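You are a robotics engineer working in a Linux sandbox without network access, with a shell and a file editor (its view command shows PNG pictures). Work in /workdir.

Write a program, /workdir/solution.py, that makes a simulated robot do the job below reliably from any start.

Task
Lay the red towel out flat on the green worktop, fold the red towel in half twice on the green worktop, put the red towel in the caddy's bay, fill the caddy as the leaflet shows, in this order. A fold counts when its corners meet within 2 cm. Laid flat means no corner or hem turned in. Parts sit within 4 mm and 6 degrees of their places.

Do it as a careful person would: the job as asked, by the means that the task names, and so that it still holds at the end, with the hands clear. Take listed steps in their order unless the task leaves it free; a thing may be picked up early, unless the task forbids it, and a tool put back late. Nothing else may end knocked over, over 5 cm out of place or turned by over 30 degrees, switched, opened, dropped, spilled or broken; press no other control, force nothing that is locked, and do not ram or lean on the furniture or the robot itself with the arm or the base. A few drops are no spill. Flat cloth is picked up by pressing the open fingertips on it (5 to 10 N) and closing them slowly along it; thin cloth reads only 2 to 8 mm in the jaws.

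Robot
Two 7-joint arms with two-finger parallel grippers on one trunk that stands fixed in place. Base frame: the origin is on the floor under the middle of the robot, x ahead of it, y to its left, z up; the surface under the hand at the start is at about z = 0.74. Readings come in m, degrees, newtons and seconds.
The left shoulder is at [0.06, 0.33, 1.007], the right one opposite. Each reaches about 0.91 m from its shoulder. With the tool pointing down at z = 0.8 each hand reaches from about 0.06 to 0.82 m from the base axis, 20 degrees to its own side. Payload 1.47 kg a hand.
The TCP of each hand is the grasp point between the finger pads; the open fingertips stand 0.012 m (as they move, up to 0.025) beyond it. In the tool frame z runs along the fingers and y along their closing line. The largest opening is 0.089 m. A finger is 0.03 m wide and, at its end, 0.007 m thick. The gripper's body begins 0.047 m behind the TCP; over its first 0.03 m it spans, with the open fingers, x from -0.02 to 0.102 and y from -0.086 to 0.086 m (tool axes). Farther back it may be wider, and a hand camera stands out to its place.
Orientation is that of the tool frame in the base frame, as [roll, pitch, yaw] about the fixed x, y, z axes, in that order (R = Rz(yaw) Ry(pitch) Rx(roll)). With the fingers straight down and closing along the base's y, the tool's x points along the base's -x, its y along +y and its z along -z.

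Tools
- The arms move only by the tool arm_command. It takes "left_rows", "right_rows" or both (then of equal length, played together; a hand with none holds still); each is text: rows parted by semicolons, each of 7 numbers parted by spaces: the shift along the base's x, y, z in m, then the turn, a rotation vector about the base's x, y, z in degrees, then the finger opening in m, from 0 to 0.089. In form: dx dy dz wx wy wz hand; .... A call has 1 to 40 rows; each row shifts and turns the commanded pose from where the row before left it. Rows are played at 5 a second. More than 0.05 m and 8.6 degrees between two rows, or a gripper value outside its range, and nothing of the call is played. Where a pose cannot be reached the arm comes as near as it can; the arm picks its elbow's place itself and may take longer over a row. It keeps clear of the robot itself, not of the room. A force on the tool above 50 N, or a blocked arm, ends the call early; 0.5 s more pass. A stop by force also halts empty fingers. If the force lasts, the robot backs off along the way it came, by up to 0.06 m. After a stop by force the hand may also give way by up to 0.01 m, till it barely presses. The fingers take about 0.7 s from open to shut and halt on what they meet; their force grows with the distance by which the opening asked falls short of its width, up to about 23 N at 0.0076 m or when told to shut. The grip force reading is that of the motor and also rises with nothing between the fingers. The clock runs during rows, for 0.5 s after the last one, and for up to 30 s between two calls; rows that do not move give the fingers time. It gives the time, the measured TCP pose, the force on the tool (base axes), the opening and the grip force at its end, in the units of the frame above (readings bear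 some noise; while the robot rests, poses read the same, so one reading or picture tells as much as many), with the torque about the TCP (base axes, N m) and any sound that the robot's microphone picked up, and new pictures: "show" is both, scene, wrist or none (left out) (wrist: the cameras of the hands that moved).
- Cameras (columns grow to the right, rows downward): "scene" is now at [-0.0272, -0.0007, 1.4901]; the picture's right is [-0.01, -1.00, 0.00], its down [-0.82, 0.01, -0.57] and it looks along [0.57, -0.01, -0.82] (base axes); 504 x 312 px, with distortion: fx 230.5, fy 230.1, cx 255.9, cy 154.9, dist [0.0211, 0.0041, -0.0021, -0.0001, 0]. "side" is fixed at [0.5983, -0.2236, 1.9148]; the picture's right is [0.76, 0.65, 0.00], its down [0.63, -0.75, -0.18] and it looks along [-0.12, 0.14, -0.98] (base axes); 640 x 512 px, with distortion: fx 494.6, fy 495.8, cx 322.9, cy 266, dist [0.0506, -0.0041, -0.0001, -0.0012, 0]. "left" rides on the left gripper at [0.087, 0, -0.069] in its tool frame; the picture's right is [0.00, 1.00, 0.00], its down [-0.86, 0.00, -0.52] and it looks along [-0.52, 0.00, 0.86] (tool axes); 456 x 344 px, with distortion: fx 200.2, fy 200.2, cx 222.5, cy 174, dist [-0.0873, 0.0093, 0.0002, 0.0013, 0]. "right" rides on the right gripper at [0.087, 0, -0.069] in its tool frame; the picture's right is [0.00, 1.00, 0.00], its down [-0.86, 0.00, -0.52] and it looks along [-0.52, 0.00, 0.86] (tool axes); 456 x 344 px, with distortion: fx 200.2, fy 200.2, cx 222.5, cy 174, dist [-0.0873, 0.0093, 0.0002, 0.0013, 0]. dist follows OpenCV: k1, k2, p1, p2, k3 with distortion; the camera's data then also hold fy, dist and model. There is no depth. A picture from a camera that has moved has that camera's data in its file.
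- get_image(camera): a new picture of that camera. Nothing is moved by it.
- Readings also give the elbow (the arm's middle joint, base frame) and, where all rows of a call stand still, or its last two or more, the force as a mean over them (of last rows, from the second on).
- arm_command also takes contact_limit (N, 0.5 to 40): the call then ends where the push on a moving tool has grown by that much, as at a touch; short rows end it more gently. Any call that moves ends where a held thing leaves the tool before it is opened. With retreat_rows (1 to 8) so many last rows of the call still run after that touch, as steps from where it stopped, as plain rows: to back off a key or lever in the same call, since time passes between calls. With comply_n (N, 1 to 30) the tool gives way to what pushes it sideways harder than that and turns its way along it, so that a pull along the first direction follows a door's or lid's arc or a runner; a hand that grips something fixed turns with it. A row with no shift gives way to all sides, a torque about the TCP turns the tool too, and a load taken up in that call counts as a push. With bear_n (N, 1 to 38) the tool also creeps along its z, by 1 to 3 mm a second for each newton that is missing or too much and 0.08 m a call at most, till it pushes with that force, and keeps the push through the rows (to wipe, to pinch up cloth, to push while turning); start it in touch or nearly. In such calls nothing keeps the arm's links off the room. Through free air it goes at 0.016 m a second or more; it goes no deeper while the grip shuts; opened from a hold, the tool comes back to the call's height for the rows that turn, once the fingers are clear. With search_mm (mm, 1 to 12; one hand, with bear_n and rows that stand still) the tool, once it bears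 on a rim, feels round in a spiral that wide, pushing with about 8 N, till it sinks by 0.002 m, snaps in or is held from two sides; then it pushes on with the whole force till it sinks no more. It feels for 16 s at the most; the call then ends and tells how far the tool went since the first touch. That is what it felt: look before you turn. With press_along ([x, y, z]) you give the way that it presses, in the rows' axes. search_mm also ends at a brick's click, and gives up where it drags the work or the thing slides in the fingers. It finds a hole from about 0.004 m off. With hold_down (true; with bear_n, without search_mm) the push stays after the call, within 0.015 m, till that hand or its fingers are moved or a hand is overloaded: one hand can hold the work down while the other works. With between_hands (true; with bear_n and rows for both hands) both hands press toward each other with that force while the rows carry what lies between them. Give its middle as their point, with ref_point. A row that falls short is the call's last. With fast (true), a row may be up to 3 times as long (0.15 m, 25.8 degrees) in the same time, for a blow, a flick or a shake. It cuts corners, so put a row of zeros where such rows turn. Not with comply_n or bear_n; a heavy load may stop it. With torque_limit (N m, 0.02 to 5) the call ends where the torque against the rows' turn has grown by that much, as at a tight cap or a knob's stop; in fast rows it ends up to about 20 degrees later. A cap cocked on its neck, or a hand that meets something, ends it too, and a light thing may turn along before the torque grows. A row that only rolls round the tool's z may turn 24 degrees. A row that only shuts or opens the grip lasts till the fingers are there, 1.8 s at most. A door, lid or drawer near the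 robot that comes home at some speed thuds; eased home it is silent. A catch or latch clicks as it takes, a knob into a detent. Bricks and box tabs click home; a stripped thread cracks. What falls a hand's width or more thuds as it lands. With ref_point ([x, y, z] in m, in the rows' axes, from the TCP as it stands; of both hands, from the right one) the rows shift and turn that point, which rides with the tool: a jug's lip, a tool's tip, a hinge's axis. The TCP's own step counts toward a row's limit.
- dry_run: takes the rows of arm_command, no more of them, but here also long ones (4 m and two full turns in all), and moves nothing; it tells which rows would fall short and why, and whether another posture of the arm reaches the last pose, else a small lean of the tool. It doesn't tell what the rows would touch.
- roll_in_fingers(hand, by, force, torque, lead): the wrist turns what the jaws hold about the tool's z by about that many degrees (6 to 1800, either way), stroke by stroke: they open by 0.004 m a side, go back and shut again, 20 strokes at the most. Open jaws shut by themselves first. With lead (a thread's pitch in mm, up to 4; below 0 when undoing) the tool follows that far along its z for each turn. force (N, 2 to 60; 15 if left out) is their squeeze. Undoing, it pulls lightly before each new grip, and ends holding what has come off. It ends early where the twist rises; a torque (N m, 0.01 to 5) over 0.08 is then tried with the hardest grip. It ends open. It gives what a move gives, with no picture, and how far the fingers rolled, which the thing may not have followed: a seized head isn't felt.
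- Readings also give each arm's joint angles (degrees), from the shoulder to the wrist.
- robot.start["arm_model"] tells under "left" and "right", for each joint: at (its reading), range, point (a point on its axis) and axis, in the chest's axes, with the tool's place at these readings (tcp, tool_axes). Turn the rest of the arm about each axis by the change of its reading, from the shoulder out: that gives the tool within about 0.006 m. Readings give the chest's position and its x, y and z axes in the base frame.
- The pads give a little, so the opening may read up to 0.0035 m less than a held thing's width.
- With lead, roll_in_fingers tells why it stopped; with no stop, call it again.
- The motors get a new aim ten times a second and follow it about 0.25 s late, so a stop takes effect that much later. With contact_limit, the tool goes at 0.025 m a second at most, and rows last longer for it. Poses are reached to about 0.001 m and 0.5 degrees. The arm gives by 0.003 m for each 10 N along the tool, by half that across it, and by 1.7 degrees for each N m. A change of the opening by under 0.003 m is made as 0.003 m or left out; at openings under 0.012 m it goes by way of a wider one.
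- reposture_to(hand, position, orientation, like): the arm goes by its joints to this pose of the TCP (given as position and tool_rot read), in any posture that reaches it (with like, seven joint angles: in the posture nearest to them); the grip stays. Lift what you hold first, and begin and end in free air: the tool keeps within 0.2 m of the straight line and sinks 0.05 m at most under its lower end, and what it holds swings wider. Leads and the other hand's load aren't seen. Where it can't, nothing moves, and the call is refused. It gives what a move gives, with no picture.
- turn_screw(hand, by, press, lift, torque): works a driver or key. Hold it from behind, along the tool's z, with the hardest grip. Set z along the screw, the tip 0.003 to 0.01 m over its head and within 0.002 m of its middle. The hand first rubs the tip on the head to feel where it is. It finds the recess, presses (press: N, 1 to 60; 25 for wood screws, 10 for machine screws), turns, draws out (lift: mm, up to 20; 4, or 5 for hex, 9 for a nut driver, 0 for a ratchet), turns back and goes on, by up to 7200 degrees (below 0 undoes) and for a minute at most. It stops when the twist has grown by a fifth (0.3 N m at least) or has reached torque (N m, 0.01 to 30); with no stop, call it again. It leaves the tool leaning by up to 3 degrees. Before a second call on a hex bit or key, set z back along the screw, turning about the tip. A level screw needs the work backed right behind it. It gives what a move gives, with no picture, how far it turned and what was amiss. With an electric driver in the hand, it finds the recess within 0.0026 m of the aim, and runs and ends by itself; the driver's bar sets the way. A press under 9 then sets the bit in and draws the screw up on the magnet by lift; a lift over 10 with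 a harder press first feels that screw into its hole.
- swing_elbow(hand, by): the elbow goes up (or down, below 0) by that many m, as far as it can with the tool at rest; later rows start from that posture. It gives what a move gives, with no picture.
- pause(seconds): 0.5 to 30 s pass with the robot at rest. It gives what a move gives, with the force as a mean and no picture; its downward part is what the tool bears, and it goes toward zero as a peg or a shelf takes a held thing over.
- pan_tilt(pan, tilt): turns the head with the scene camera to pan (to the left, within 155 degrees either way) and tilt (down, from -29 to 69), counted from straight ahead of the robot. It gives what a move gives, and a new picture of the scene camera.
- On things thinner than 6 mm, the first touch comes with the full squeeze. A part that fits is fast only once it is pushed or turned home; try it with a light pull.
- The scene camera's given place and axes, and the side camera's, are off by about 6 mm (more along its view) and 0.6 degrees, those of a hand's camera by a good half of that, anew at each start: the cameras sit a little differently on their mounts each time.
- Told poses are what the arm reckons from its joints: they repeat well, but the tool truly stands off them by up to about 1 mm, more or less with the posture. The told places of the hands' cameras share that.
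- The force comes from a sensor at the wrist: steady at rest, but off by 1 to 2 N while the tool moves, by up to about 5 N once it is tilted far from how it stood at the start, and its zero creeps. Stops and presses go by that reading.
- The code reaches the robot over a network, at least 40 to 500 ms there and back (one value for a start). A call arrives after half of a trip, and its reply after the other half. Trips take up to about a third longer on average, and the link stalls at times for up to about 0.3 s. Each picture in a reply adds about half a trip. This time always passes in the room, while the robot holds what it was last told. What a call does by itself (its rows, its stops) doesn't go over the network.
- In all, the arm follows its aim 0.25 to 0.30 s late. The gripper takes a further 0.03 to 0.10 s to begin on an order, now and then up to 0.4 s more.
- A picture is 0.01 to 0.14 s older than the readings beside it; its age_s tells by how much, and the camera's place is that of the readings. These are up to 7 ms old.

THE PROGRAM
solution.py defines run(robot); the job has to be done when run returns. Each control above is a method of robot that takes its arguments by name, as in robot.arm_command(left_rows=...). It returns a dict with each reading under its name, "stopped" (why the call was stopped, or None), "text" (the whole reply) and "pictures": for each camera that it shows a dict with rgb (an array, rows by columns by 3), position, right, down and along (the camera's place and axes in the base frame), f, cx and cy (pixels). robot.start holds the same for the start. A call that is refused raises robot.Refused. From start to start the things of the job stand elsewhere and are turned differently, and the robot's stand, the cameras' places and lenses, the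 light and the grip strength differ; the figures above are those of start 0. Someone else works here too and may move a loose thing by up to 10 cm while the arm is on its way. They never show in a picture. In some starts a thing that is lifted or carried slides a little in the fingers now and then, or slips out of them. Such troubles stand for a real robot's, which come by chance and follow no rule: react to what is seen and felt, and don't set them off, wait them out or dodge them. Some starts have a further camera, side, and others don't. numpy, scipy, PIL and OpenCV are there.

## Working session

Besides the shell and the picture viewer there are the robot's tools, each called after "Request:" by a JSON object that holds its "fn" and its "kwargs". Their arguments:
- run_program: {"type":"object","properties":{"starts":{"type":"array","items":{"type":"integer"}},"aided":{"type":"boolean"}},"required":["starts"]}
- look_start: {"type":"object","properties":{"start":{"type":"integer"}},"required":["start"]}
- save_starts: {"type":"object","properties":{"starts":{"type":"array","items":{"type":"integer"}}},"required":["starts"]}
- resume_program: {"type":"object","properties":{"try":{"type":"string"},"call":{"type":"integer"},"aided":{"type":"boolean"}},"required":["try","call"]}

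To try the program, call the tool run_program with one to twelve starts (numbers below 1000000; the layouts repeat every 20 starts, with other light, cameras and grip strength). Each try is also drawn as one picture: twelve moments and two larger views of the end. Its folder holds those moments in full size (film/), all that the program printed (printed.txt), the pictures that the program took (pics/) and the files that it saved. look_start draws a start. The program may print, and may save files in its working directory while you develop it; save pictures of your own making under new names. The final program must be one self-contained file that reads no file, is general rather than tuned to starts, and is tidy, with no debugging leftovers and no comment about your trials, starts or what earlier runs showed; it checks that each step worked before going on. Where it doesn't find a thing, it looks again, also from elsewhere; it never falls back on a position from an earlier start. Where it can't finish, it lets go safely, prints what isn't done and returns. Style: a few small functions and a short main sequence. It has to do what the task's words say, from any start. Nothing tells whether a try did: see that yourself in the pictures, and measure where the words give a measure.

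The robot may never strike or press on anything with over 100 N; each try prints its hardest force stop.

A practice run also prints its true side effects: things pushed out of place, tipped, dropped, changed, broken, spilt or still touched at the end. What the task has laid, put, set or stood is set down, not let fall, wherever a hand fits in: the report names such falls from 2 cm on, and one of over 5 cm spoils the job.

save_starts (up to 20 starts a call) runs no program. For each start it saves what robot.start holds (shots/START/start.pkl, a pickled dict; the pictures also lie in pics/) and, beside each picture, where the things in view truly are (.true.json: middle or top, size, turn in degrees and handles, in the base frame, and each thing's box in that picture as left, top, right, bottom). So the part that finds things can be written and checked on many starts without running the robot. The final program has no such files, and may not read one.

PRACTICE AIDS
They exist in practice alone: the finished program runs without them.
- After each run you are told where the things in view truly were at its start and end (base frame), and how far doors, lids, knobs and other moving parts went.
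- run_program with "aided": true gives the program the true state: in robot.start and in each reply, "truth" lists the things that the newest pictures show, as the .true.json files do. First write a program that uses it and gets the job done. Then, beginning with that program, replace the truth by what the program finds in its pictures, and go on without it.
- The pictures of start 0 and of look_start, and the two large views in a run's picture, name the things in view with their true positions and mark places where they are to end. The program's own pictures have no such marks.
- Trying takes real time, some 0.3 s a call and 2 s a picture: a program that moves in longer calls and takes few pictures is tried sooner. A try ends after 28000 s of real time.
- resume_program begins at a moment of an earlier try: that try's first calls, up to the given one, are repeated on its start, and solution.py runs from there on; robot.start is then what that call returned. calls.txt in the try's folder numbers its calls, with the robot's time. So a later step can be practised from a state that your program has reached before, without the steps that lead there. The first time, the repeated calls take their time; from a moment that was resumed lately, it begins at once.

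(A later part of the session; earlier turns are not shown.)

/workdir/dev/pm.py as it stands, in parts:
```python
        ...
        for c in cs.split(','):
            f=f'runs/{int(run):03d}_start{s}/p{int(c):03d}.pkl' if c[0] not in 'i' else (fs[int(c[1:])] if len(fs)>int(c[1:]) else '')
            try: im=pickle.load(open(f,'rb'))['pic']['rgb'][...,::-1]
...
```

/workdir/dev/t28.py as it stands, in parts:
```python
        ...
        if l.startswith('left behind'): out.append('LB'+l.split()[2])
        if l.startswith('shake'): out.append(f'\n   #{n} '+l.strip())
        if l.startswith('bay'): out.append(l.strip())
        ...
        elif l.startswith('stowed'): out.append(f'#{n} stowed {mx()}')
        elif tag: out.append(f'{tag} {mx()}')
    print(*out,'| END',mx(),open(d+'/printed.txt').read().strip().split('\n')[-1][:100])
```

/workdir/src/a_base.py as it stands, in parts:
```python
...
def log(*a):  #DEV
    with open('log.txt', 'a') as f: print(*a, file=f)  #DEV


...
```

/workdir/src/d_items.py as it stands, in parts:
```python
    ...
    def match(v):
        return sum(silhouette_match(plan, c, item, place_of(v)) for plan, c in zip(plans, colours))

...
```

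Request:
{"fn": "run_program", "kwargs": {"starts": [61,62,63,64,65,66,68,70,71,72,74,75], "aided": true}}

```text
start 61: the program ran to its end; ended at 420 s after 199 calls; force stops 0; side effects: none; picture: runs/051_start61/film.png
truly, at the start (base frame, m): red towel middle [0.628, 0.329, 0.759], its own corners [[0.579, 0.387, 0.741], [0.555, 0.257, 0.746], [0.681, 0.203, 0.741], [0.742, 0.36, 0.741]], 29% lying open; green worktop top [0.66, -0.05, 0.74], turned 90.0 degrees; caddy's bay top [0.537, -0.288, 0.746], turned -91.0 degrees; barbecue caddy middle [0.537, -0.322, 0.757], turned -91.0 degrees; ketchup bottle middle [0.461, -0.665, 0.818], turned 3.0 degrees; mustard bottle middle [0.409, -0.532, 0.818], turned -59.0 degrees; salt pot middle [0.645, -0.568, 0.781], turned 0.0 degrees; pepper pot middle [0.558, -0.551, 0.781], turned 126.0 degrees
truly, at the end (base frame, m): red towel middle [0.477, -0.142, 0.77], its own corners [[0.53, -0.131, 0.741], [0.512, -0.139, 0.744], [0.558, -0.109, 0.741], [0.523, -0.101, 0.741]], 15% lying open; green worktop top [0.66, -0.05, 0.74], turned 90.0 degrees; caddy's bay top [0.537, -0.288, 0.746], turned -91.0 degrees; barbecue caddy middle [0.537, -0.322, 0.757], turned -91.0 degrees; ketchup bottle middle [0.461, -0.665, 0.818], turned 3.0 degrees; mustard bottle middle [0.409, -0.532, 0.818], turned -59.0 degrees; salt pot middle [0.645, -0.568, 0.781], turned 0.0 degrees; pepper pot middle [0.558, -0.551, 0.781], turned 126.0 degrees; leaflet middle [0.824, -0.397, 0.873], turned -88.0 degrees
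the robot refused a move (it found no way there; nothing moved)

start 62: the program ran to its end; ended at 487 s after 200 calls; force stops 0; side effects: none; picture: runs/051_start62/film.png
truly, at the start (base frame, m): red towel middle [0.57, 0.378, 0.758], its own corners [[0.543, 0.437, 0.741], [0.489, 0.319, 0.745], [0.586, 0.237, 0.741], [0.718, 0.403, 0.741]], 32% lying open; green worktop top [0.61, 0.0, 0.74], turned 90.0 degrees; caddy's bay top [0.507, -0.226, 0.746], turned -87.0 degrees; barbecue caddy middle [0.509, -0.26, 0.757], turned -87.0 degrees; ketchup bottle middle [0.487, -0.582, 0.818], turned -137.0 degrees; mustard bottle middle [0.615, -0.574, 0.818], turned 15.0 degrees; salt pot middle [0.402, -0.536, 0.781], turned 69.0 degrees; pepper pot middle [0.527, -0.498, 0.781], turned -164.0 degrees
truly, at the end (base frame, m): red towel middle [0.432, 0.477, 0.751], its own corners [[0.431, 0.443, 0.748], [0.499, 0.411, 0.748], [0.514, 0.627, 0.741], [0.487, 0.549, 0.741]], 32% lying open; green worktop top [0.61, 0.0, 0.74], turned 90.0 degrees; caddy's bay top [0.507, -0.226, 0.746], turned -87.0 degrees; barbecue caddy middle [0.509, -0.26, 0.757], turned -87.0 degrees; ketchup bottle middle [0.487, -0.582, 0.818], turned -137.0 degrees; mustard bottle middle [0.615, -0.574, 0.818], turned 15.0 degrees; salt pot middle [0.402, -0.536, 0.781], turned 69.0 degrees; pepper pot middle [0.527, -0.498, 0.781], turned -164.0 degrees; leaflet middle [0.773, -0.336, 0.873], turned -90.0 degrees
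tugs

start 63: the program ran to its end; ended at 571 s after 223 calls; force stops 0; side effects: none; picture: runs/051_start63/film.png
truly, at the start (base frame, m): red towel middle [0.557, 0.456, 0.757], its own corners [[0.528, 0.534, 0.741], [0.451, 0.417, 0.741], [0.555, 0.312, 0.741], [0.725, 0.423, 0.741]], 34% lying open; green worktop top [0.56, 0.0, 0.74], turned 90.0 degrees; caddy's bay top [0.465, -0.241, 0.746], turned -87.0 degrees; barbecue caddy middle [0.466, -0.275, 0.757], turned -87.0 degrees; ketchup bottle middle [0.433, -0.594, 0.818], turned 78.0 degrees; mustard bottle middle [0.336, -0.513, 0.818], turned -176.0 degrees; salt pot middle [0.457, -0.49, 0.781], turned -4.0 degrees; pepper pot middle [0.558, -0.584, 0.781], turned 102.0 degrees; leaflet middle [0.729, -0.355, 0.873], turned -89.0 degrees
truly, at the end (base frame, m): red towel middle [0.395, 0.467, 0.753], its own corners [[0.319, 0.425, 0.743], [0.304, 0.564, 0.742], [0.368, 0.428, 0.75], [0.443, 0.388, 0.77]], 23% lying open; green worktop top [0.56, 0.0, 0.74], turned 90.0 degrees; caddy's bay top [0.465, -0.241, 0.746], turned -87.0 degrees; barbecue caddy middle [0.466, -0.275, 0.757], turned -87.0 degrees; ketchup bottle middle [0.433, -0.594, 0.818], turned 78.0 degrees; mustard bottle middle [0.336, -0.513, 0.818], turned -176.0 degrees; salt pot middle [0.457, -0.49, 0.781], turned -4.0 degrees; pepper pot middle [0.558, -0.584, 0.781], turned 102.0 degrees; leaflet middle [0.729, -0.355, 0.873], turned -89.0 degrees
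tugs

start 64: the program ran to its end; ended at 572 s after 220 calls; force stops 0; side effects: none; picture: runs/051_start64/film.png
truly, at the start (base frame, m): red towel middle [0.388, 0.388, 0.757], its own corners [[0.362, 0.458, 0.741], [0.262, 0.346, 0.741], [0.398, 0.252, 0.741], [0.566, 0.396, 0.741]], 37% lying open; green worktop top [0.46, 0.0, 0.74], turned 90.0 degrees; caddy's bay top [0.352, -0.199, 0.746], turned -82.0 degrees; barbecue caddy middle [0.357, -0.233, 0.757], turned -82.0 degrees; ketchup bottle middle [0.324, -0.621, 0.818], turned 20.0 degrees; mustard bottle middle [0.445, -0.475, 0.818], turned 52.0 degrees; salt pot middle [0.445, -0.581, 0.781], turned 120.0 degrees; pepper pot middle [0.325, -0.516, 0.781], turned -9.0 degrees; leaflet middle [0.634, -0.34, 0.873], turned -90.0 degrees
truly, at the end (base frame, m): red towel middle [0.316, 0.573, 0.754], its own corners [[0.298, 0.62, 0.764], [0.316, 0.499, 0.748], [0.364, 0.587, 0.759], [0.354, 0.559, 0.76]], 18% lying open; green worktop top [0.46, 0.0, 0.74], turned 90.0 degrees; caddy's bay top [0.352, -0.199, 0.746], turned -82.0 degrees; barbecue caddy middle [0.357, -0.233, 0.757], turned -82.0 degrees; ketchup bottle middle [0.324, -0.621, 0.818], turned 20.0 degrees; mustard bottle middle [0.445, -0.475, 0.818], turned 52.0 degrees; salt pot middle [0.445, -0.581, 0.781], turned 120.0 degrees; pepper pot middle [0.325, -0.516, 0.781], turned -9.0 degrees; leaflet middle [0.634, -0.34, 0.873], turned -90.0 degrees
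tugs

start 65: the program ran to its end; ended at 588 s after 241 calls; force stops 0; side effects: none; picture: runs/051_start65/film.png
truly, at the start (base frame, m): red towel middle [0.605, 0.319, 0.757], its own corners [[0.588, 0.396, 0.741], [0.486, 0.282, 0.742], [0.6, 0.181, 0.741], [0.759, 0.324, 0.741]], 33% lying open; green worktop top [0.61, -0.05, 0.74], turned 90.0 degrees; caddy's bay top [0.512, -0.293, 0.746], turned -91.0 degrees; barbecue caddy middle [0.511, -0.327, 0.757], turned -91.0 degrees; ketchup bottle middle [0.63, -0.543, 0.818], turned -96.0 degrees; mustard bottle middle [0.473, -0.614, 0.818], turned 59.0 degrees; salt pot middle [0.566, -0.631, 0.781], turned 80.0 degrees; pepper pot middle [0.539, -0.516, 0.781], turned 92.0 degrees
truly, at the end (base frame, m): red towel middle [0.475, 0.424, 0.752], its own corners [[0.539, 0.402, 0.753], [0.473, 0.471, 0.747], [0.37, 0.534, 0.741], [0.466, 0.515, 0.746]], 27% lying open; green worktop top [0.61, -0.05, 0.74], turned 90.0 degrees; caddy's bay top [0.512, -0.293, 0.746], turned -91.0 degrees; barbecue caddy middle [0.511, -0.327, 0.757], turned -91.0 degrees; ketchup bottle middle [0.63, -0.543, 0.818], turned -96.0 degrees; mustard bottle middle [0.473, -0.614, 0.818], turned 59.0 degrees; salt pot middle [0.566, -0.631, 0.781], turned 80.0 degrees; pepper pot middle [0.539, -0.516, 0.781], turned 92.0 degrees; leaflet middle [0.784, -0.39, 0.873], turned -90.0 degrees
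tugs

start 66: the program ran to its end; ended at 704 s after 265 calls; force stops 0; side effects: none; picture: runs/051_start66/film.png
truly, at the start (base frame, m): red towel middle [0.546, 0.381, 0.757], its own corners [[0.506, 0.434, 0.741], [0.43, 0.304, 0.741], [0.553, 0.225, 0.741], [0.695, 0.439, 0.741]], 35% lying open; green worktop top [0.56, -0.05, 0.74], turned 90.0 degrees; caddy's bay top [0.463, -0.212, 0.746], turned -89.0 degrees; barbecue caddy middle [0.463, -0.246, 0.757], turned -89.0 degrees; ketchup bottle middle [0.455, -0.509, 0.818], turned 122.0 degrees; mustard bottle middle [0.392, -0.653, 0.818], turned -141.0 degrees; salt pot middle [0.474, -0.661, 0.781], turned -30.0 degrees; pepper pot middle [0.573, -0.514, 0.781], turned 95.0 degrees
truly, at the end (base frame, m): red towel middle [0.391, 0.422, 0.746], its own corners [[0.364, 0.227, 0.741], [0.529, 0.27, 0.761], [0.466, 0.62, 0.742], [0.316, 0.561, 0.741]], 61% lying open; green worktop top [0.56, -0.05, 0.74], turned 90.0 degrees; caddy's bay top [0.463, -0.212, 0.746], turned -89.0 degrees; barbecue caddy middle [0.463, -0.246, 0.757], turned -89.0 degrees; ketchup bottle middle [0.455, -0.509, 0.818], turned 122.0 degrees; mustard bottle middle [0.392, -0.653, 0.818], turned -141.0 degrees; salt pot middle [0.474, -0.661, 0.781], turned -30.0 degrees; pepper pot middle [0.573, -0.514, 0.781], turned 95.0 degrees; leaflet middle [0.734, -0.39, 0.873], turned -90.0 degrees
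tugs

start 68: the program ran to its end; ended at 603 s after 230 calls; force stops 2, the hardest at 70 N; side effects: none; picture: runs/051_start68/film.png
truly, at the start (base frame, m): red towel middle [0.552, 0.279, 0.759], its own corners [[0.498, 0.333, 0.741], [0.463, 0.2, 0.741], [0.589, 0.159, 0.741], [0.71, 0.315, 0.741]], 30% lying open; green worktop top [0.61, -0.1, 0.74], turned 90.0 degrees; caddy's bay top [0.525, -0.334, 0.746], turned -180.0 degrees; barbecue caddy middle [0.491, -0.335, 0.757], turned -180.0 degrees; ketchup bottle middle [0.471, -0.525, 0.818], turned -9.0 degrees; mustard bottle middle [0.595, -0.568, 0.818], turned 14.0 degrees; salt pot middle [0.638, -0.655, 0.781], turned 160.0 degrees; pepper pot middle [0.428, -0.629, 0.781], turned 45.0 degrees
truly, at the end (base frame, m): red towel middle [0.444, -0.081, 0.754], its own corners [[0.435, 0.041, 0.741], [0.422, 0.022, 0.758], [0.442, 0.012, 0.741], [0.514, 0.01, 0.746]], 21% lying open; green worktop top [0.61, -0.1, 0.74], turned 90.0 degrees; caddy's bay top [0.525, -0.334, 0.746], turned -180.0 degrees; barbecue caddy middle [0.491, -0.335, 0.757], turned -180.0 degrees; ketchup bottle middle [0.471, -0.525, 0.818], turned -9.0 degrees; mustard bottle middle [0.595, -0.568, 0.818], turned 14.0 degrees; salt pot middle [0.638, -0.655, 0.781], turned 160.0 degrees; pepper pot middle [0.428, -0.629, 0.781], turned 45.0 degrees; leaflet middle [0.783, -0.49, 0.873], turned -90.0 degrees
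the left hand did not get to its place

start 70: the program ran to its end; ended at 634 s after 265 calls; force stops 0; side effects: none; picture: runs/051_start70/film.png
truly, at the start (base frame, m): red towel middle [0.553, 0.316, 0.758], its own corners [[0.49, 0.349, 0.741], [0.478, 0.201, 0.742], [0.646, 0.228, 0.741], [0.682, 0.421, 0.741]], 33% lying open; green worktop top [0.61, -0.1, 0.74], turned 90.0 degrees; caddy's bay top [0.501, -0.291, 0.746], turned -94.0 degrees; barbecue caddy middle [0.498, -0.325, 0.757], turned -94.0 degrees; ketchup bottle middle [0.406, -0.661, 0.818], turned 102.0 degrees; mustard bottle middle [0.494, -0.584, 0.818], turned -156.0 degrees; salt pot middle [0.634, -0.575, 0.781], turned -107.0 degrees; pepper pot middle [0.655, -0.66, 0.781], turned -117.0 degrees; leaflet middle [0.768, -0.32, 0.873], turned -92.0 degrees
truly, at the end (base frame, m): red towel middle [0.477, 0.447, 0.754], its own corners [[0.478, 0.416, 0.747], [0.53, 0.468, 0.766], [0.456, 0.487, 0.747], [0.381, 0.52, 0.749]], 19% lying open; green worktop top [0.61, -0.1, 0.74], turned 90.0 degrees; caddy's bay top [0.501, -0.291, 0.746], turned -94.0 degrees; barbecue caddy middle [0.498, -0.325, 0.757], turned -94.0 degrees; ketchup bottle middle [0.406, -0.661, 0.818], turned 102.0 degrees; mustard bottle middle [0.494, -0.584, 0.818], turned -156.0 degrees; salt pot middle [0.634, -0.575, 0.781], turned -107.0 degrees; pepper pot middle [0.655, -0.66, 0.781], turned -117.0 degrees; leaflet middle [0.768, -0.32, 0.873], turned -92.0 degrees
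tugs

start 71: the program ran to its end; ended at 604 s after 264 calls; force stops 0; side effects: none; picture: runs/051_start71/film.png
truly, at the start (base frame, m): red towel middle [0.485, 0.474, 0.756], its own corners [[0.452, 0.539, 0.741], [0.383, 0.419, 0.745], [0.487, 0.331, 0.741], [0.667, 0.466, 0.741]], 36% lying open; green worktop top [0.51, 0.0, 0.74], turned 90.0 degrees; caddy's bay top [0.401, -0.184, 0.746], turned -95.0 degrees; barbecue caddy middle [0.398, -0.218, 0.757], turned -95.0 degrees; ketchup bottle middle [0.387, -0.423, 0.818], turned -17.0 degrees; mustard bottle middle [0.404, -0.585, 0.818], turned -141.0 degrees; salt pot middle [0.503, -0.452, 0.781], turned -97.0 degrees; pepper pot middle [0.494, -0.591, 0.781], turned -114.0 degrees; leaflet middle [0.684, -0.34, 0.873], turned -90.0 degrees
truly, at the end (base frame, m): red towel middle [0.345, 0.526, 0.751], its own corners [[0.168, 0.556, 0.731], [0.224, 0.539, 0.748], [0.382, 0.549, 0.769], [0.377, 0.505, 0.763]], 25% lying open; green worktop top [0.51, 0.0, 0.74], turned 90.0 degrees; caddy's bay top [0.401, -0.184, 0.746], turned -95.0 degrees; barbecue caddy middle [0.398, -0.218, 0.757], turned -95.0 degrees; ketchup bottle middle [0.387, -0.423, 0.818], turned -17.0 degrees; mustard bottle middle [0.404, -0.585, 0.818], turned -141.0 degrees; salt pot middle [0.503, -0.452, 0.781], turned -97.0 degrees; pepper pot middle [0.494, -0.591, 0.781], turned -114.0 degrees; leaflet middle [0.684, -0.34, 0.873], turned -90.0 degrees
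tugs

start 72: the program ran to its end; ended at 552 s after 230 calls; force stops 0; side effects: none; picture: runs/051_start72/film.png
truly, at the start (base frame, m): red towel middle [0.523, 0.395, 0.756], its own corners [[0.462, 0.449, 0.741], [0.446, 0.302, 0.741], [0.613, 0.292, 0.741], [0.666, 0.489, 0.741]], 34% lying open; green worktop top [0.56, 0.05, 0.74], turned 90.0 degrees; caddy's bay top [0.456, -0.18, 0.746], turned -93.0 degrees; barbecue caddy middle [0.454, -0.214, 0.757], turned -93.0 degrees; ketchup bottle middle [0.444, -0.554, 0.818], turned -80.0 degrees; mustard bottle middle [0.433, -0.45, 0.818], turned 172.0 degrees; salt pot middle [0.536, -0.424, 0.781], turned -120.0 degrees; pepper pot middle [0.327, -0.501, 0.781], turned -82.0 degrees; leaflet middle [0.73, -0.274, 0.873], turned -90.0 degrees
truly, at the end (base frame, m): red towel middle [0.4, 0.51, 0.752], its own corners [[0.358, 0.66, 0.757], [0.433, 0.624, 0.741], [0.47, 0.357, 0.751], [0.413, 0.415, 0.743]], 24% lying open; green worktop top [0.56, 0.05, 0.74], turned 90.0 degrees; caddy's bay top [0.456, -0.18, 0.746], turned -93.0 degrees; barbecue caddy middle [0.454, -0.214, 0.757], turned -93.0 degrees; ketchup bottle middle [0.444, -0.554, 0.818], turned -80.0 degrees; mustard bottle middle [0.433, -0.45, 0.818], turned 172.0 degrees; salt pot middle [0.536, -0.424, 0.781], turned -120.0 degrees; pepper pot middle [0.327, -0.501, 0.781], turned -82.0 degrees; leaflet middle [0.73, -0.274, 0.873], turned -90.0 degrees
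tugs

start 74: the program ran to its end; ended at 473 s after 204 calls; force stops 0; side effects: none; picture: runs/051_start74/film.png
truly, at the start (base frame, m): red towel middle [0.505, 0.402, 0.757], its own corners [[0.456, 0.449, 0.741], [0.416, 0.357, 0.75], [0.579, 0.285, 0.741], [0.656, 0.476, 0.741]], 33% lying open; green worktop top [0.51, -0.05, 0.74], turned 90.0 degrees; caddy's bay top [0.404, -0.221, 0.746], turned -102.0 degrees; barbecue caddy middle [0.397, -0.254, 0.757], turned -102.0 degrees; ketchup bottle middle [0.288, -0.48, 0.818], turned -152.0 degrees; mustard bottle middle [0.402, -0.519, 0.818], turned -57.0 degrees; salt pot middle [0.321, -0.585, 0.781], turned -44.0 degrees; pepper pot middle [0.436, -0.624, 0.781], turned 158.0 degrees
truly, at the end (base frame, m): red towel middle [0.378, 0.41, 0.747], its own corners [[0.42, 0.413, 0.747], [0.424, 0.353, 0.747], [0.394, 0.607, 0.742], [0.375, 0.595, 0.743]], 35% lying open; green worktop top [0.51, -0.05, 0.74], turned 90.0 degrees; caddy's bay top [0.404, -0.221, 0.746], turned -102.0 degrees; barbecue caddy middle [0.397, -0.254, 0.757], turned -102.0 degrees; ketchup bottle middle [0.288, -0.48, 0.818], turned -152.0 degrees; mustard bottle middle [0.402, -0.519, 0.818], turned -57.0 degrees; salt pot middle [0.321, -0.585, 0.781], turned -44.0 degrees; pepper pot middle [0.436, -0.624, 0.781], turned 158.0 degrees; leaflet middle [0.682, -0.356, 0.873], turned -90.0 degrees
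tugs

start 75: the program ran to its end; ended at 550 s after 220 calls; force stops 0; side effects: none; picture: runs/051_start75/film.png
truly, at the start (base frame, m): red towel middle [0.66, 0.312, 0.757], its own corners [[0.624, 0.391, 0.741], [0.568, 0.255, 0.742], [0.686, 0.185, 0.741], [0.804, 0.343, 0.741]], 31% lying open; green worktop top [0.66, -0.1, 0.74], turned 90.0 degrees; caddy's bay top [0.541, -0.271, 0.746], turned -91.0 degrees; barbecue caddy middle [0.541, -0.305, 0.757], turned -91.0 degrees; ketchup bottle middle [0.502, -0.676, 0.818], turned -179.0 degrees; mustard bottle middle [0.548, -0.515, 0.818], turned -57.0 degrees; salt pot middle [0.647, -0.497, 0.781], turned -50.0 degrees; pepper pot middle [0.47, -0.562, 0.781], turned 12.0 degrees
truly, at the end (base frame, m): red towel middle [0.412, 0.039, 0.732], its own corners [[0.409, 0.23, 0.741], [0.442, 0.204, 0.748], [0.382, -0.112, 0.597], [0.507, -0.123, 0.741]], 40% lying open; green worktop top [0.66, -0.1, 0.74], turned 90.0 degrees; caddy's bay top [0.541, -0.271, 0.746], turned -91.0 degrees; barbecue caddy middle [0.541, -0.305, 0.757], turned -91.0 degrees; ketchup bottle middle [0.502, -0.676, 0.818], turned -179.0 degrees; mustard bottle middle [0.548, -0.515, 0.818], turned -57.0 degrees; salt pot middle [0.647, -0.497, 0.781], turned -50.0 degrees; pepper pot middle [0.47, -0.562, 0.781], turned 12.0 degrees; leaflet middle [0.822, -0.41, 0.873], turned -89.0 degrees
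the left hand did not get to its place
```

```bash
cd /workdir; sed -i "s/        if l.startswith('shake')/        if l.startswith('unfold'): out.append(f'\\\\n   #{n} '+l.strip())\n        if l.startswith('shake')/; s/out.append(f'{tag} {mx()}')/out.append(f'{tag[:3]}{mx()[4:]}')/" dev/t28.py; python3 dev/t28.py 51 | cut -c1-260 | grep -v unfold
```

```text
61 f9.6 scrape#46 f5.0 tugs5 shear-2,5 p29,23 F1 -9,1|-2,-3 p23,23 
   #114 corner 547,89,86 -8,2|7,2 #117 [69,55]>-1,-10 
   #123 stack 161,227 -8,2|18,-9 halves 6,-4 MAX 22 p68 LB0.01 rai17 han20 B in 30 ope33 rel37 bay 5651 0 #141 stowed MAX 37 p112 rep28 D in 30 ope27 rel29 bay 0 0 
62 f3.1 tugs3 shear1,1 p23,23 F1 -2,-2|-5,-4 p23,23 
   #77 corner 496,161,88 -2,-2|2,-9 #80 [69,55]>0,-6 
   #86 stack 156,225 -2,-1|7,-6 halves 0,-2 MAX 9 p63 LB0.52 rai97 ope71 
   #99 stack 153,243 69,-15|9,-3 halves -3,22 MAX 71 #99 FAILED the towel's corners do not meet fai71 bay 0 0 
63 f4.4 tugs2 shear15,20 p24,35 F1 9,-15|-6,-18 p24,24 
   #66 corner 439,152,88 7,-14|1,2 #69 [69,55]>-3,0 
   #75 stack 158,231 7,-14|37,-6 halves -20,14 MAX 48 p67 LB0.3 rai124 han250 E in 85 ope88 rel91 bay 5113 0 #93 stowed MAX 91 p76 rep96 B in 135 ope135 rel142 bay 0 0 
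64 f6.3 tugs2 shear14,15 p28,32 F1 8,-13|-10,-14 p24,24 
   #66 corner 407,209,89 6,-13|-5,0 #69 [69,55]>-1,-2 
   #75 stack 157,229 7,-13|31,-5 halves -22,8 MAX 44 p66 LB0.01 rai40 han39 B in 43 ope52 rel64 bay 5019 0 #94 stowed MAX 64 p129 rep60 D in 59 ope69 rel73 bay 0 0 
65 f5.1 tugs6 shear6,9 p25,25 F1 -3,-4|-4,-6 p25,20 p25,25 
   #107 corner 493,88,88 -4,-3|-14,-2 #110 [69,55]>1,-5 
   #116 stack 160,225 -5,-4|6,-69 halves -2,-34 MAX 72 p127 LB0.14 rai70 han332 D in 322 ope304 rel304 bay 6625 2626 #133 stowed MAX 304 #133 FAILED the towel did not come to lie in the bay fai304 bay 6641 2581 
66 f59.5 scrape#41 f4.2 tugs6 shear-2,0 p23,23 F1 3,1|3,-1 p23,29 
   #122 corner 441,175,89 2,12|2,-1 #125 [69,55]>-4,-6 
   #131 stack 153,223 -6,8|2,0 halves 0,2 MAX 10 p75 LB0.09 rai18 han16 E in 12 ope6 rel7 bay 5991 0 #150 stowed MAX 7 p120 rep9 B in 59 ope65 rel67 bay 0 0 
68 f30.5 scrape#44 f2.7 tugs5 shear3,0 p23,27 F1 4,1|3,2 p23,32 
   #112 corner 492,90,88 0,3|2,2 #115 [69,55]>-11,-3 
   #121 stack 157,228 -3,10|2,1 halves 12,-8 MAX 19 p145 LB0.0 rai24 han23 B in 17 ope16 rel18 bay 4958 0 #140 stowed MAX 18 p84 rep13 D in 33 ope33 rel32 bay 0 0 
70 f47.8 scrape#41 f4.4 tugs6 shear-4,-2 p24,24 F1 3,0|4,-1 p24,36 
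   #117 corner 501,96,85 2,12|4,-2 #120 [69,55]>-17,6 #122 [55,63]>22,-12 #124 [80,60]>-19,2 
   #130 stack 160,223 -2,12|3,-2 halves 4,14 MAX 23 p80 LB0.0 rai25 han27 D in 25 ope25 rel20 bay 5347 0 #147 stowed MAX 20 p144 rep20 E in 25 ope23 rel23 bay 0 0 
71 f23.3 scrape#50 f5.9 tugs5 shear-5,-7 p24,24 F1 5,-2|4,-2 p24,24 
   #125 corner 413,211,88 -1,6|3,-3 #128 [69,55]>-6,-7 
   #134 stack 157,229 -11,14|5,-2 halves -2,-3 MAX 18 p72 LB0.0 rai13 han11 E in 28 ope27 rel27 bay 5807 0 #153 stowed MAX 27 p72 rep24 B in 96 ope105 rel109 bay 0 0 
72 f5.4 tugs2 shear-9,-7 p24,24 F1 3,-3|6,-4 p24,24 
   #75 corner 448,207,86 -3,12|6,-5 #78 [69,55]>-1,-5 
   #84 stack 157,228 -10,13|6,-5 halves -2,-2 MAX 16 p92 LB0.0 rai12 han12 B in 39 ope57 rel62 REC bay 4774 0 #106 stowed MAX 62 p140 rep42 D in 40 ope42 rel45 bay 0 0 
74 f6.5 tugs3 shear9,5 p23,23 F1 -7,-4|-7,-4 p23,23 
   #78 corner 410,184,89 -6,-4|2,-2 #81 [69,55]>-2,-5 
   #87 stack 158,227 -7,-3|10,-8 halves 4,0 MAX 13 p64 LB0.53 rai98 ope62 
   #101 stack 152,240 32,-30|5,-2 halves -28,25 MAX 62 #101 FAILED the towel's corners do not meet fai62 bay 0 0 
75 f3.5 tugs4 shear-1,1 p24,24 F1 -6,0|-6,-3 p24,24 
   #89 corner 548,111,89 -5,0|2,-6 #92 [69,55]>-3,-5 
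   #98 stack 156,223 -6,0|7,-7 halves 2,-4 MAX 11 p80 LB0.13 rai22 han26 E in 16 ope16 rel17 bay 5899 0 #115 stowed MAX 17 p80 rep17 B in 90 ope96 rel97 bay 0 0 
```

```bash
cd /workdir; for s in 61 62 66 70 74 75 68; do echo -n "$s: "; awk '/^bay/{n++} n>=1' runs/051_start$s/log.txt | grep -E "^unfold|^pinched|turned|FAILED|RECOV" | sed -E 's/#([0-9]+) snap.*turned/T#\1/' | tr '\n' ' ' | cut -c1-400; echo; done; cat dev/lk.py | head -30; cat dev/mm.py
```

```text
61: pinched [0.0112] unfold 0.21 [0.217 0.15 ] pinched [0.012] T#173 unfold 0.11 [0.146 0.129] pinched [0.0036] T#189 RECOVER left RECOVER left RECOVER left FAILED the robot refused a move (it found no way there; nothing moved) 

62: unfold 0.23 [0.231 0.153] pinched [0.0063] T#123 unfold 0.21 [0.251 0.15 ] pinched [0.0071] T#139 unfold 0.25 [0.25  0.158] pinched [0.0105] T#155 unfold 0.3 [0.326 0.159] pinched [0.0084] T#171 FAILED tugs 

66: pinched [0.012] unfold 0.2 [0.213 0.149] pinched [0.01] T#182 unfold 0.13 [0.166 0.134] RECOVER left pinched [0.006] T#202 unfold 0.24 [0.233 0.176] pinched [0.0036] T#218 unfold 0.17 [0.234 0.132] pinched [0.0075] T#234 FAILED tugs 

70: pinched [0.0144] unfold 0.17 [0.215 0.147] pinched [0.004] T#179 unfold 0.33 [0.369 0.144] pinched [0.0052, 0.0064] T#202 unfold 0.39 [0.335 0.195] pinched [0.0028] T#220 unfold 0.2 [0.269 0.196] pinched [0.0076] T#236 FAILED tugs 

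74: unfold 0.21 [0.228 0.151] pinched [0.01] T#126 unfold 0.22 [0.242 0.157] pinched [0.0088] T#142 unfold 0.27 [0.247 0.171] pinched [0.0075] T#158 unfold 0.23 [0.263 0.151] pinched [0.0123] T#174 FAILED tugs 

75: pinched [0.008] unfold 0.19 [0.217 0.148] pinched [0.0092] T#147 unfold 0.11 [0.158 0.136] pinched [0.004] T#163 unfold 0.34 [0.38  0.164] pinched [0.008, 0.0076] T#186 unfold 0.36 [0.387 0.178] pinched [0.0024, 0.0068] T#211 RECOVER left FAILED the left hand did not get to its place 

68: pinched [0.0084] unfold 0.21 [0.22  0.149] pinched [0.0105] T#172 unfold 0.37 [0.355 0.15 ] pinched [0.0101] T#188 unfold 0.23 [0.25  0.195] pinched [0.0053] T#204 unfold 0.22 [0.275 0.166] pinched [0.0044] T#220 RECOVER left RECOVER left FAILED the left hand did not get to its place 

# lk.py cols run start from to [every] : left-hand survey pictures, small
import sys,os,pickle,cv2,numpy as np,glob
cols,run,s,a,b=map(int,sys.argv[1:6]); ev=int(sys.argv[6]) if len(sys.argv)>6 else 1; ims=[]
for f in sorted(glob.glob(f'runs/{run:03d}_start{s}/p[0-9]*.pkl')):
    c=int(f[-7:-4])
    if not a<=c<=b: continue
    d=pickle.load(open(f,'rb'))
    if d['hand']!='left' or d['at'][2]<1.0: continue
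    im=d['pic']['rgb'][10:190,100:350,::-1].copy(); t=d['truth'].get('red towel',{})
    cv2.putText(im,f"{c} {t.get('lies_open','')}",(3,14),0,0.5,(0,255,255),1); ims.append(im)
ims=ims[::ev]
while len(ims)%cols: ims.append(ims[0]*0)
cv2.imwrite('view/a.png',np.vstack([np.hstack(ims[i:i+cols]) for i in range(0,len(ims),cols)]))
# mm.py run start cols calls : hand pictures (pNNN) and scene snaps (hNNN) in one sheet
import sys,os,pickle,cv2,numpy as np
ims=[]; cols=int(sys.argv[1])
for spec in sys.argv[2:]:
    run,ss,cs=spec.split(':')
    for s in ss.split(','):
      for c in cs.split(','):
        d=f'runs/{int(run):03d}_start{s}/'; c=int(c)
        if os.path.exists(d+f'p{c:03d}.pkl'): im=pickle.load(open(d+f'p{c:03d}.pkl','rb'))['pic']['rgb'][30:300,60:400,::-1].copy()
        elif os.path.exists(d+f'h{c:03d}.png'): im=cv2.resize(cv2.imread(d+f'h{c:03d}.png')[50:265,120:390],(340,270),interpolation=cv2.INTER_CUBIC)
        else: im=np.zeros((270,340,3),np.uint8)
        cv2.putText(im,f'{s}:{c}',(3,14),0,0.5,(0,255,255),1); ims.append(im)
while len(ims)%cols: ims.append(ims[0]*0)
cv2.imwrite('view/a.png',np.vstack([np.hstack(ims[i:i+cols]) for i in range(0,len(ims),cols)]))
```

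```bash
cd /workdir; python3 dev/mm.py 4 51:62:99,123,139,171 51:74:101,126,142,174; for s in 62 74; do grep -E "turned|^#(99|101) " runs/051_start$s/log.txt | cut -c1-150; done
```

```text
#99 look right [[445, 196, 741], [514, 181, 741], [481, 209, 741], [472, 212, 741]] 0.25
#101 t=227.8 (2.2) L [0.38  0.363 1.12 ] [0 0 0] F[0.9, -0.1, 0.0] w0.0703 j[ 13 -30 -13 119  -6  91   1] R [0.34  0.053 0.915] [ 0 20  0] F[-0.5, -0.
#123 snap [[529, 43, 757], [586, 192, 741], [556, 53, 758], [556, 49, 756]] turned
#139 snap [[564, 112, 753], [590, 67, 741], [596, 189, 741], [585, 185, 743]] turned
#155 snap [[540, 290, 743], [595, 247, 741], [585, 68, 746], [556, 62, 742]] turned
#171 snap [[502, 76, 758], [558, 23, 754], [597, 121, 743], [569, 100, 751]] turned
#99 t=217.2 (1.3) R [0.358 0.208 0.831] [87  0  0] F[0.3, -0.1, -0.1] w0.0876 j[ 45  38  20  89 -15  56 -16] 
#101 look right [[430, 217, 741], [462, 187, 741], [420, 226, 742], [415, 228, 742]] 0.23
#126 snap [[457, 48, 756], [524, 172, 741], [471, 48, 757], [464, 51, 758]] turned
#142 snap [[513, 103, 741], [502, 68, 744], [516, 183, 741], [503, 161, 758]] turned
#158 snap [[524, 206, 742], [498, 157, 745], [497, 72, 749], [465, 62, 747]] turned
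#174 snap [[455, 94, 751], [453, 36, 750], [533, 207, 746], [505, 195, 750]] turned
```

View /workdir/view/a.png

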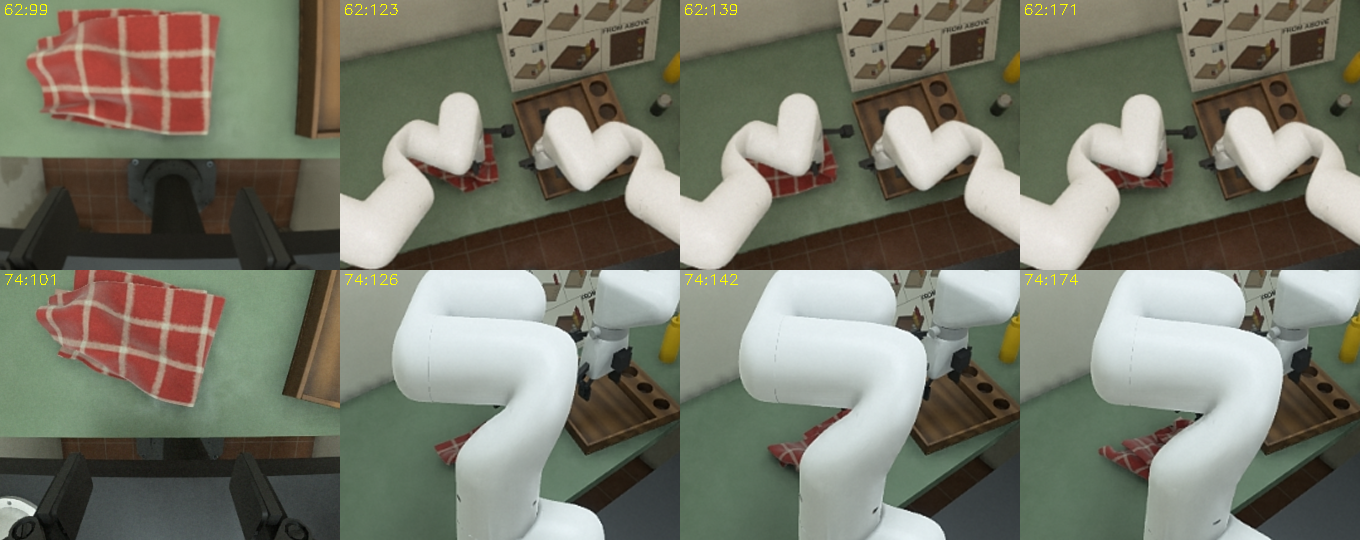

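```bash
cd /workdir; cat > dev/zj.py <<'P'
# zj.py cols run:start:call,... : zoom on the fingertips in hand pictures
import sys,pickle,cv2,numpy as np
ims=[]; cols=int(sys.argv[1])
for spec in sys.argv[2:]:
    run,s,cs=spec.split(':')
    for c in cs.split(','):
        d=pickle.load(open(f'runs/{int(run):03d}_start{s}/p{int(c):03d}.pkl','rb'))
        im=cv2.resize(d['pic']['rgb'][165:290,160:290,::-1],None,fx=2.5,fy=2.5,interpolation=cv2.INTER_CUBIC)
        im=np.uint8(255*(im/255.)**0.7)
        cv2.putText(im,f"{s}:{c} w{d['width']*1000:.1f}",(3,14),0,0.5,(0,255,255),1); ims.append(im)
while len(ims)%cols: ims.append(ims[0]*0)
cv2.imwrite('view/a.png',np.vstack([np.hstack(ims[i:i+cols]) for i in range(0,len(ims),cols)]))
P
A=""; for s in 62 74 61 66 68 71 72 75; do c=$(grep -B1 "^left behind" runs/051_start$s/log.txt | head -1 | sed -E 's/#([0-9]+) .*/\1/'); A="$A 51:$s:$c"; done; echo $A; python3 dev/zj.py 4 $A
```

```text
51:62:92 51:74:94 51:61:129 51:66:138 51:68:127 51:71:141 51:72:91 51:75:104
```

View /workdir/view/a.png

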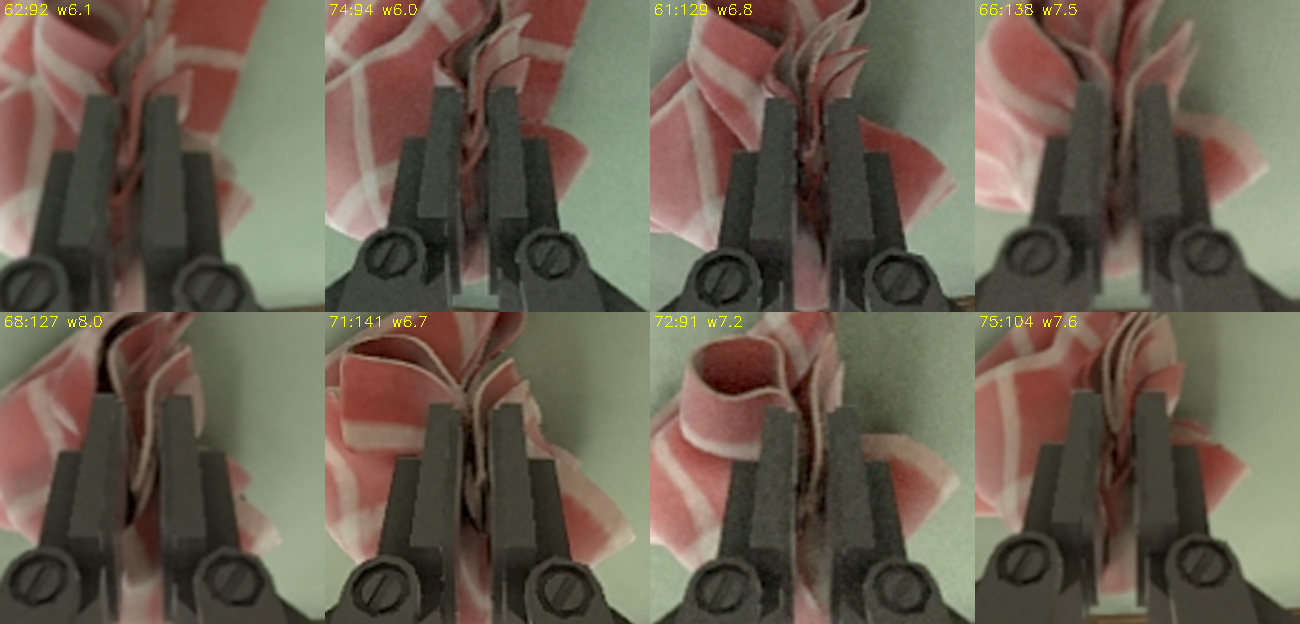

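```bash
cd /workdir; cat > dev/t33.py <<'P'
# t33.py run starts : corners relative to the fingertips (ahead, to the left, height over table) at tagged snaps
import sys,re,glob,numpy as np
run=int(sys.argv[1]); f=lambda v:','.join(str(int(round(x))) for x in v)
for d in [x for s in sys.argv[2].split(',') for x in glob.glob(f'runs/{run:03d}_start{s}')]:
    print(d); order=None; R=None
    for l in open(d+'/log.txt'):
        m=re.search(r' R \[(.*?)\] \[(.*?)\] F\[(.*?)\] w([\d.]+)',l)
        if m: R=np.array(m[1].split(),float)*1000; h,lx,ly=np.array(m[2].split(),float); w=float(m[4])*1000; F=m[3].split(',')[2]
        m=re.match(r'#(\d+) (look \w+|snap) (\[\[.*?\]\])(.*)',l)
        if m: C=np.array(eval(m[3]))
        if l.startswith('aim'):
            left=np.argsort(-C[:,1]); L=sorted(left[:2],key=lambda i:C[i,0]); Rr=sorted(left[2:],key=lambda i:C[i,0]); order=[L[1],L[0],Rr[0],Rr[1]]
        if l.startswith('unfold'): break
        if m and m[2]=='snap' and m[4].strip() not in('doubled',''):
            o=order if order is not None else range(4)
            a=np.radians(np.hypot(lx,ly)); u=np.array([lx,ly])/max(np.hypot(lx,ly),1e-6)
            tip=R+25*np.array([*u*np.sin(a),-np.cos(a)]); c,s=np.cos(np.radians(h)),np.sin(np.radians(h))
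            rel=(C[o]-tip)@np.array([[c,-s,0],[s,c,0],[0,0,1]]); rel[:,1]+=w/2
            print(f'  #{m[1]} {m[4].strip():9s} z{tip[2]-740:.0f} F{F}','  '.join(f(x) for x in rel))
P
python3 dev/t33.py 51 61,71,72,66,75 | grep -v released | cut -c1-120; python3 dev/t33.py 50 42,48,57,60 | grep -v raised
```

```text
runs/051_start61
  #130 raised    z97 F -0.4 20,-4,-18  18,1,-18  16,-10,-12  22,-11,-7
  #132 hanging   z268 F -0.8 27,-5,-8  25,3,-9  19,-11,-1  22,-11,5
  #134 in bay    z17 F 2.3 10,2,-10  17,17,-10  18,-11,-5  23,-11,0
  #137 opened    z19 F -0.5 15,2,-12  17,21,-12  18,-12,-9  25,-10,-4
  #146 repinched z12 F 12.6 15,4,-5  4,6,-5  22,-10,-3  28,-9,-2
  #149 in bay    z11 F 0.2 14,4,-6  3,5,-6  25,-10,-6  29,-9,-6
  #151 opened    z1 F 3.3 16,2,0  9,6,0  23,-14,6  27,-13,5
runs/051_start71
  #142 raised    z97 F -0.3 13,-5,-15  7,-7,-21  11,-9,-11  17,-5,-13
  #144 hanging   z268 F -0.4 16,-6,-9  12,-12,-13  14,-10,-4  19,-7,-5
  #147 in bay    z17 F 1.8 12,-9,-9  -2,-27,-10  13,-10,-3  18,-8,-7
  #149 opened    z14 F 0.2 13,-19,-7  0,-32,-7  16,-18,-2  21,-16,-6
  #157 repinched z13 F 10.6 16,-10,-6  3,-27,-6  18,-10,-2  21,-11,-5
  #161 in bay    z11 F 1.4 -2,-10,-10  -74,14,-5  20,-7,-10  19,-11,-10
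  #164 opened    z12 F -0.2 2,-13,-11  -79,10,-11  25,-6,-9  24,-12,-11
runs/051_start72
  #92 raised    z96 F -0.4 13,-2,-26  11,-3,-29  13,-5,-21  21,-3,-22
  #94 hanging   z268 F -0.2 26,0,-17  26,0,-20  21,-4,-12  31,-1,-9
  #96 in bay    z18 F 3.9 17,17,-11  12,29,-11  18,-10,-9  26,-8,-11
  #99 opened    z21 F -0.4 14,27,-14  11,38,-14  19,-17,-12  28,-16,-14
  #110 repinched z12 F 10.5 3,7,-5  1,8,-5  18,-27,-3  27,-25,-5
  #113 in bay    z13 F 3.4 5,5,-8  -3,7,-4  20,-25,-12  -1,9,-13
  #115 opened    z9 F 0.2 11,10,-6  2,14,-2  21,-23,-8  -5,9,-8
runs/051_start66
  #139 raised    z98 F -0.4 16,-12,-27  15,-2,-31  12,-17,-22  17,-14,-24
  #141 hanging   z268 F -0.1 29,-12,-14  30,-5,-17  20,-17,-13  28,-15,-10
  #144 in bay    z17 F 1.5 21,-25,-8  19,-24,-9  12,-26,0  22,-25,-5
  #146 opened    z3 F 0.1 21,-23,6  19,-23,4  16,-25,9  22,-24,8
  #154 repinched z14 F 11.5 27,-21,-5  25,-21,-7  20,-25,-2  27,-23,-4
  #157 in bay    z13 F 2.9 13,11,-12  10,33,-12  24,-24,-12  15,4,-12
  #160 opened    z9 F 1.7 11,14,-6  5,41,-8  24,-21,-8  13,7,-8
runs/051_start75
  #105 raised    z98 F -0.7 19,-9,-29  20,-4,-30  15,-12,-10  20,-7,-15
  #107 hanging   z268 F -0.6 33,-7,-15  35,-3,-16  17,-13,1  24,-7,-2
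  #109 in bay    z18 F 3.2 22,-24,-9  19,-25,-11  16,-13,-1  23,-10,-6
  #111 opened    z4 F 0.3 19,-30,8  16,-31,3  15,-18,10  21,-16,6
  #119 repinched z14 F 10.5 25,-34,-1  22,-35,-7  20,-21,0  24,-18,-5
  #122 in bay    z12 F 1.6 21,-32,-11  -35,38,-11  21,-22,-7  25,-19,-10
  #125 opened    z9 F 0.8 19,-37,-8  -38,40,-8  18,-24,-3  23,-21,-7
runs/050_start42
  #96 hanging   z267 F -0.5 27,-10,-15  30,-9,-15  18,-11,0  23,-7,2
  #98 in bay    z20 F 0.8 18,-20,-11  16,-22,-13  16,-11,-3  22,-7,-4
runs/050_start48
  #91 hanging   z268 F 0.0 26,-4,-17  32,-4,-14  19,-10,-9  30,-9,-8
  #93 in bay    z20 F 3.2 12,-26,-10  14,-25,-11  6,-25,-7  16,-26,-8
runs/050_start57
  #107 hanging   z268 F -0.2 24,-8,-3  25,1,-7  15,-12,-3  21,-8,-2
  #110 in bay    z19 F 1.3 22,-10,-6  20,-7,-11  12,-13,-2  19,-12,-4
runs/050_start60
  #123 hanging   z268 F -0.1 19,1,3  18,3,2  18,-4,-6  19,0,2
  #126 in bay    z19 F 1.1 20,1,-3  18,3,-4  17,-5,-11  20,0,-4
```

```bash
cd /workdir; for s in 65 70 68 62 63 64 61 66; do echo -n "$s "; awk '/doubled/{f=1} f&&/look right/{printf "%s ", substr($1,2)} /^stack/{exit}' runs/051_start$s/log.txt; echo; done; awk '/doubled/{f=1} f{print} /^corner/{exit}' runs/051_start65/log.txt | grep -vE "swing" | sed -E 's/ j\[[^]]*\]//g' | cut -c1-170 | head -24
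```

```text
65 103 110 114 116 
70 113 120 122 124 128 130 
68 107 115 119 121 
62 73 80 84 86 
63 61 69 73 75 
64 62 69 73 75 
61 109 117 121 123 
66 118 125 129 131 
#86 snap [[488, 382, 742], [485, 378, 741], [484, -61, 741], [488, -55, 743]] doubled
#87 t=211.0 (1.7) R [ 0.395 -0.041  0.84 ] [-90   0   0] F[-0.3, 0.2, -0.4] w0.0025 
#88 t=213.7 (2.7) L [0.395 0.077 0.862] [ 90   0 -45] F[-0.3, 0.4, 0.1] w0.0695 
#89 t=215.4 (1.7) L [0.394 0.013 0.798] [ 90   0 -45] F[-0.3, 0.5, -0.1] w0.0695 
#90 t=217.2 (1.8) L [0.395 0.014 0.798] [ 90   1 -45] F[-0.4, 0.6, -0.1] w0.0025 
#91 t=218.2 (1.0) R [ 0.395 -0.041  0.839] [-90   0   0] F[0.1, 0.0, 0.1] w0.0245 
#92 t=219.5 (1.3) R [ 0.394 -0.09   0.87 ] [-90   0   0] F[0.2, 0.3, -0.2] w0.0245 
#93 t=221.4 (1.9) L [0.425 0.013 0.935] [ 90   0 -45] F[-0.4, 0.5, -0.4] w0.0025 
#94 t=224.3 (2.9) R [ 0.408 -0.137  0.935] [-90   0  70] F[-2.4, -1.9, 0.6] w0.0887 
#95 t=226.0 (1.7) R [ 0.406 -0.051  0.903] [-90   0  70] F[-2.3, -2.5, 0.5] w0.0887 
#96 t=228.3 (2.3) R [ 0.425 -0.053  0.903] [-90   0  70] F[-2.2, -2.1, 0.5] w0.002 
pinched [0.0025, 0.002]
#97 t=229.4 (1.1) R [ 0.425 -0.051  0.903] [-90   0  70] F[-2.2, -2.2, 0.8] w0.05 
#98 t=231.1 (1.7) R [ 0.397 -0.137  0.934] [-90   0  70] F[-2.4, -1.7, 0.3] w0.0887 
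#99 t=232.7 (1.6) R [ 0.397 -0.051  0.904] [-90   0  70] F[-2.7, -2.0, 0.8] w0.0887 
#100 t=235.0 (2.3) R [ 0.425 -0.053  0.903] [-90   0  70] F[-3.6, -2.2, 0.2] w0.0025 
pinched [0.0025, 0.0025]
#101 t=236.1 (1.1) L [0.425 0.012 0.935] [ 90   0 -45] F[-0.5, 0.6, 0.0] w0.0305 
#102 t=237.6 (1.5) L [0.425 0.078 0.998] [ 90   0 -45] F[-0.1, 0.5, 0.0] w0.0305 
#103 look right [[471, 281, 742], [467, 278, 741], [393, -34, 824], [435, -72, 826]] 0.33
#104 t=242.7 (5.1) L [0.381 0.363 1.12 ] [0 0 0] F[0.1, 0.6, -0.2] w0.0887 
#105 t=247.6 (4.9) R [ 0.426 -0.213  0.935] [0 0 0] F[0.1, 0.1, -0.2] w0.0025 
#106 t=250.8 (3.2) L [0.362 0.077 0.945] [ 0 20  0] F[-0.2, 0.2, 0.6] w0.0887 
#107 look left [[492, 88, 742], [488, 85, 741], [486, -232, 865], [500, -230, 918]] 0.37
```

```bash
cd /workdir; python3 dev/mm.py 4 51:65:103 51:70:113 51:63:61 51:62:73 51:65:110 51:70:120 51:63:69 51:62:80 51:65:116 51:70:130 51:63:75 51:62:86
```

```text
(no output)
```

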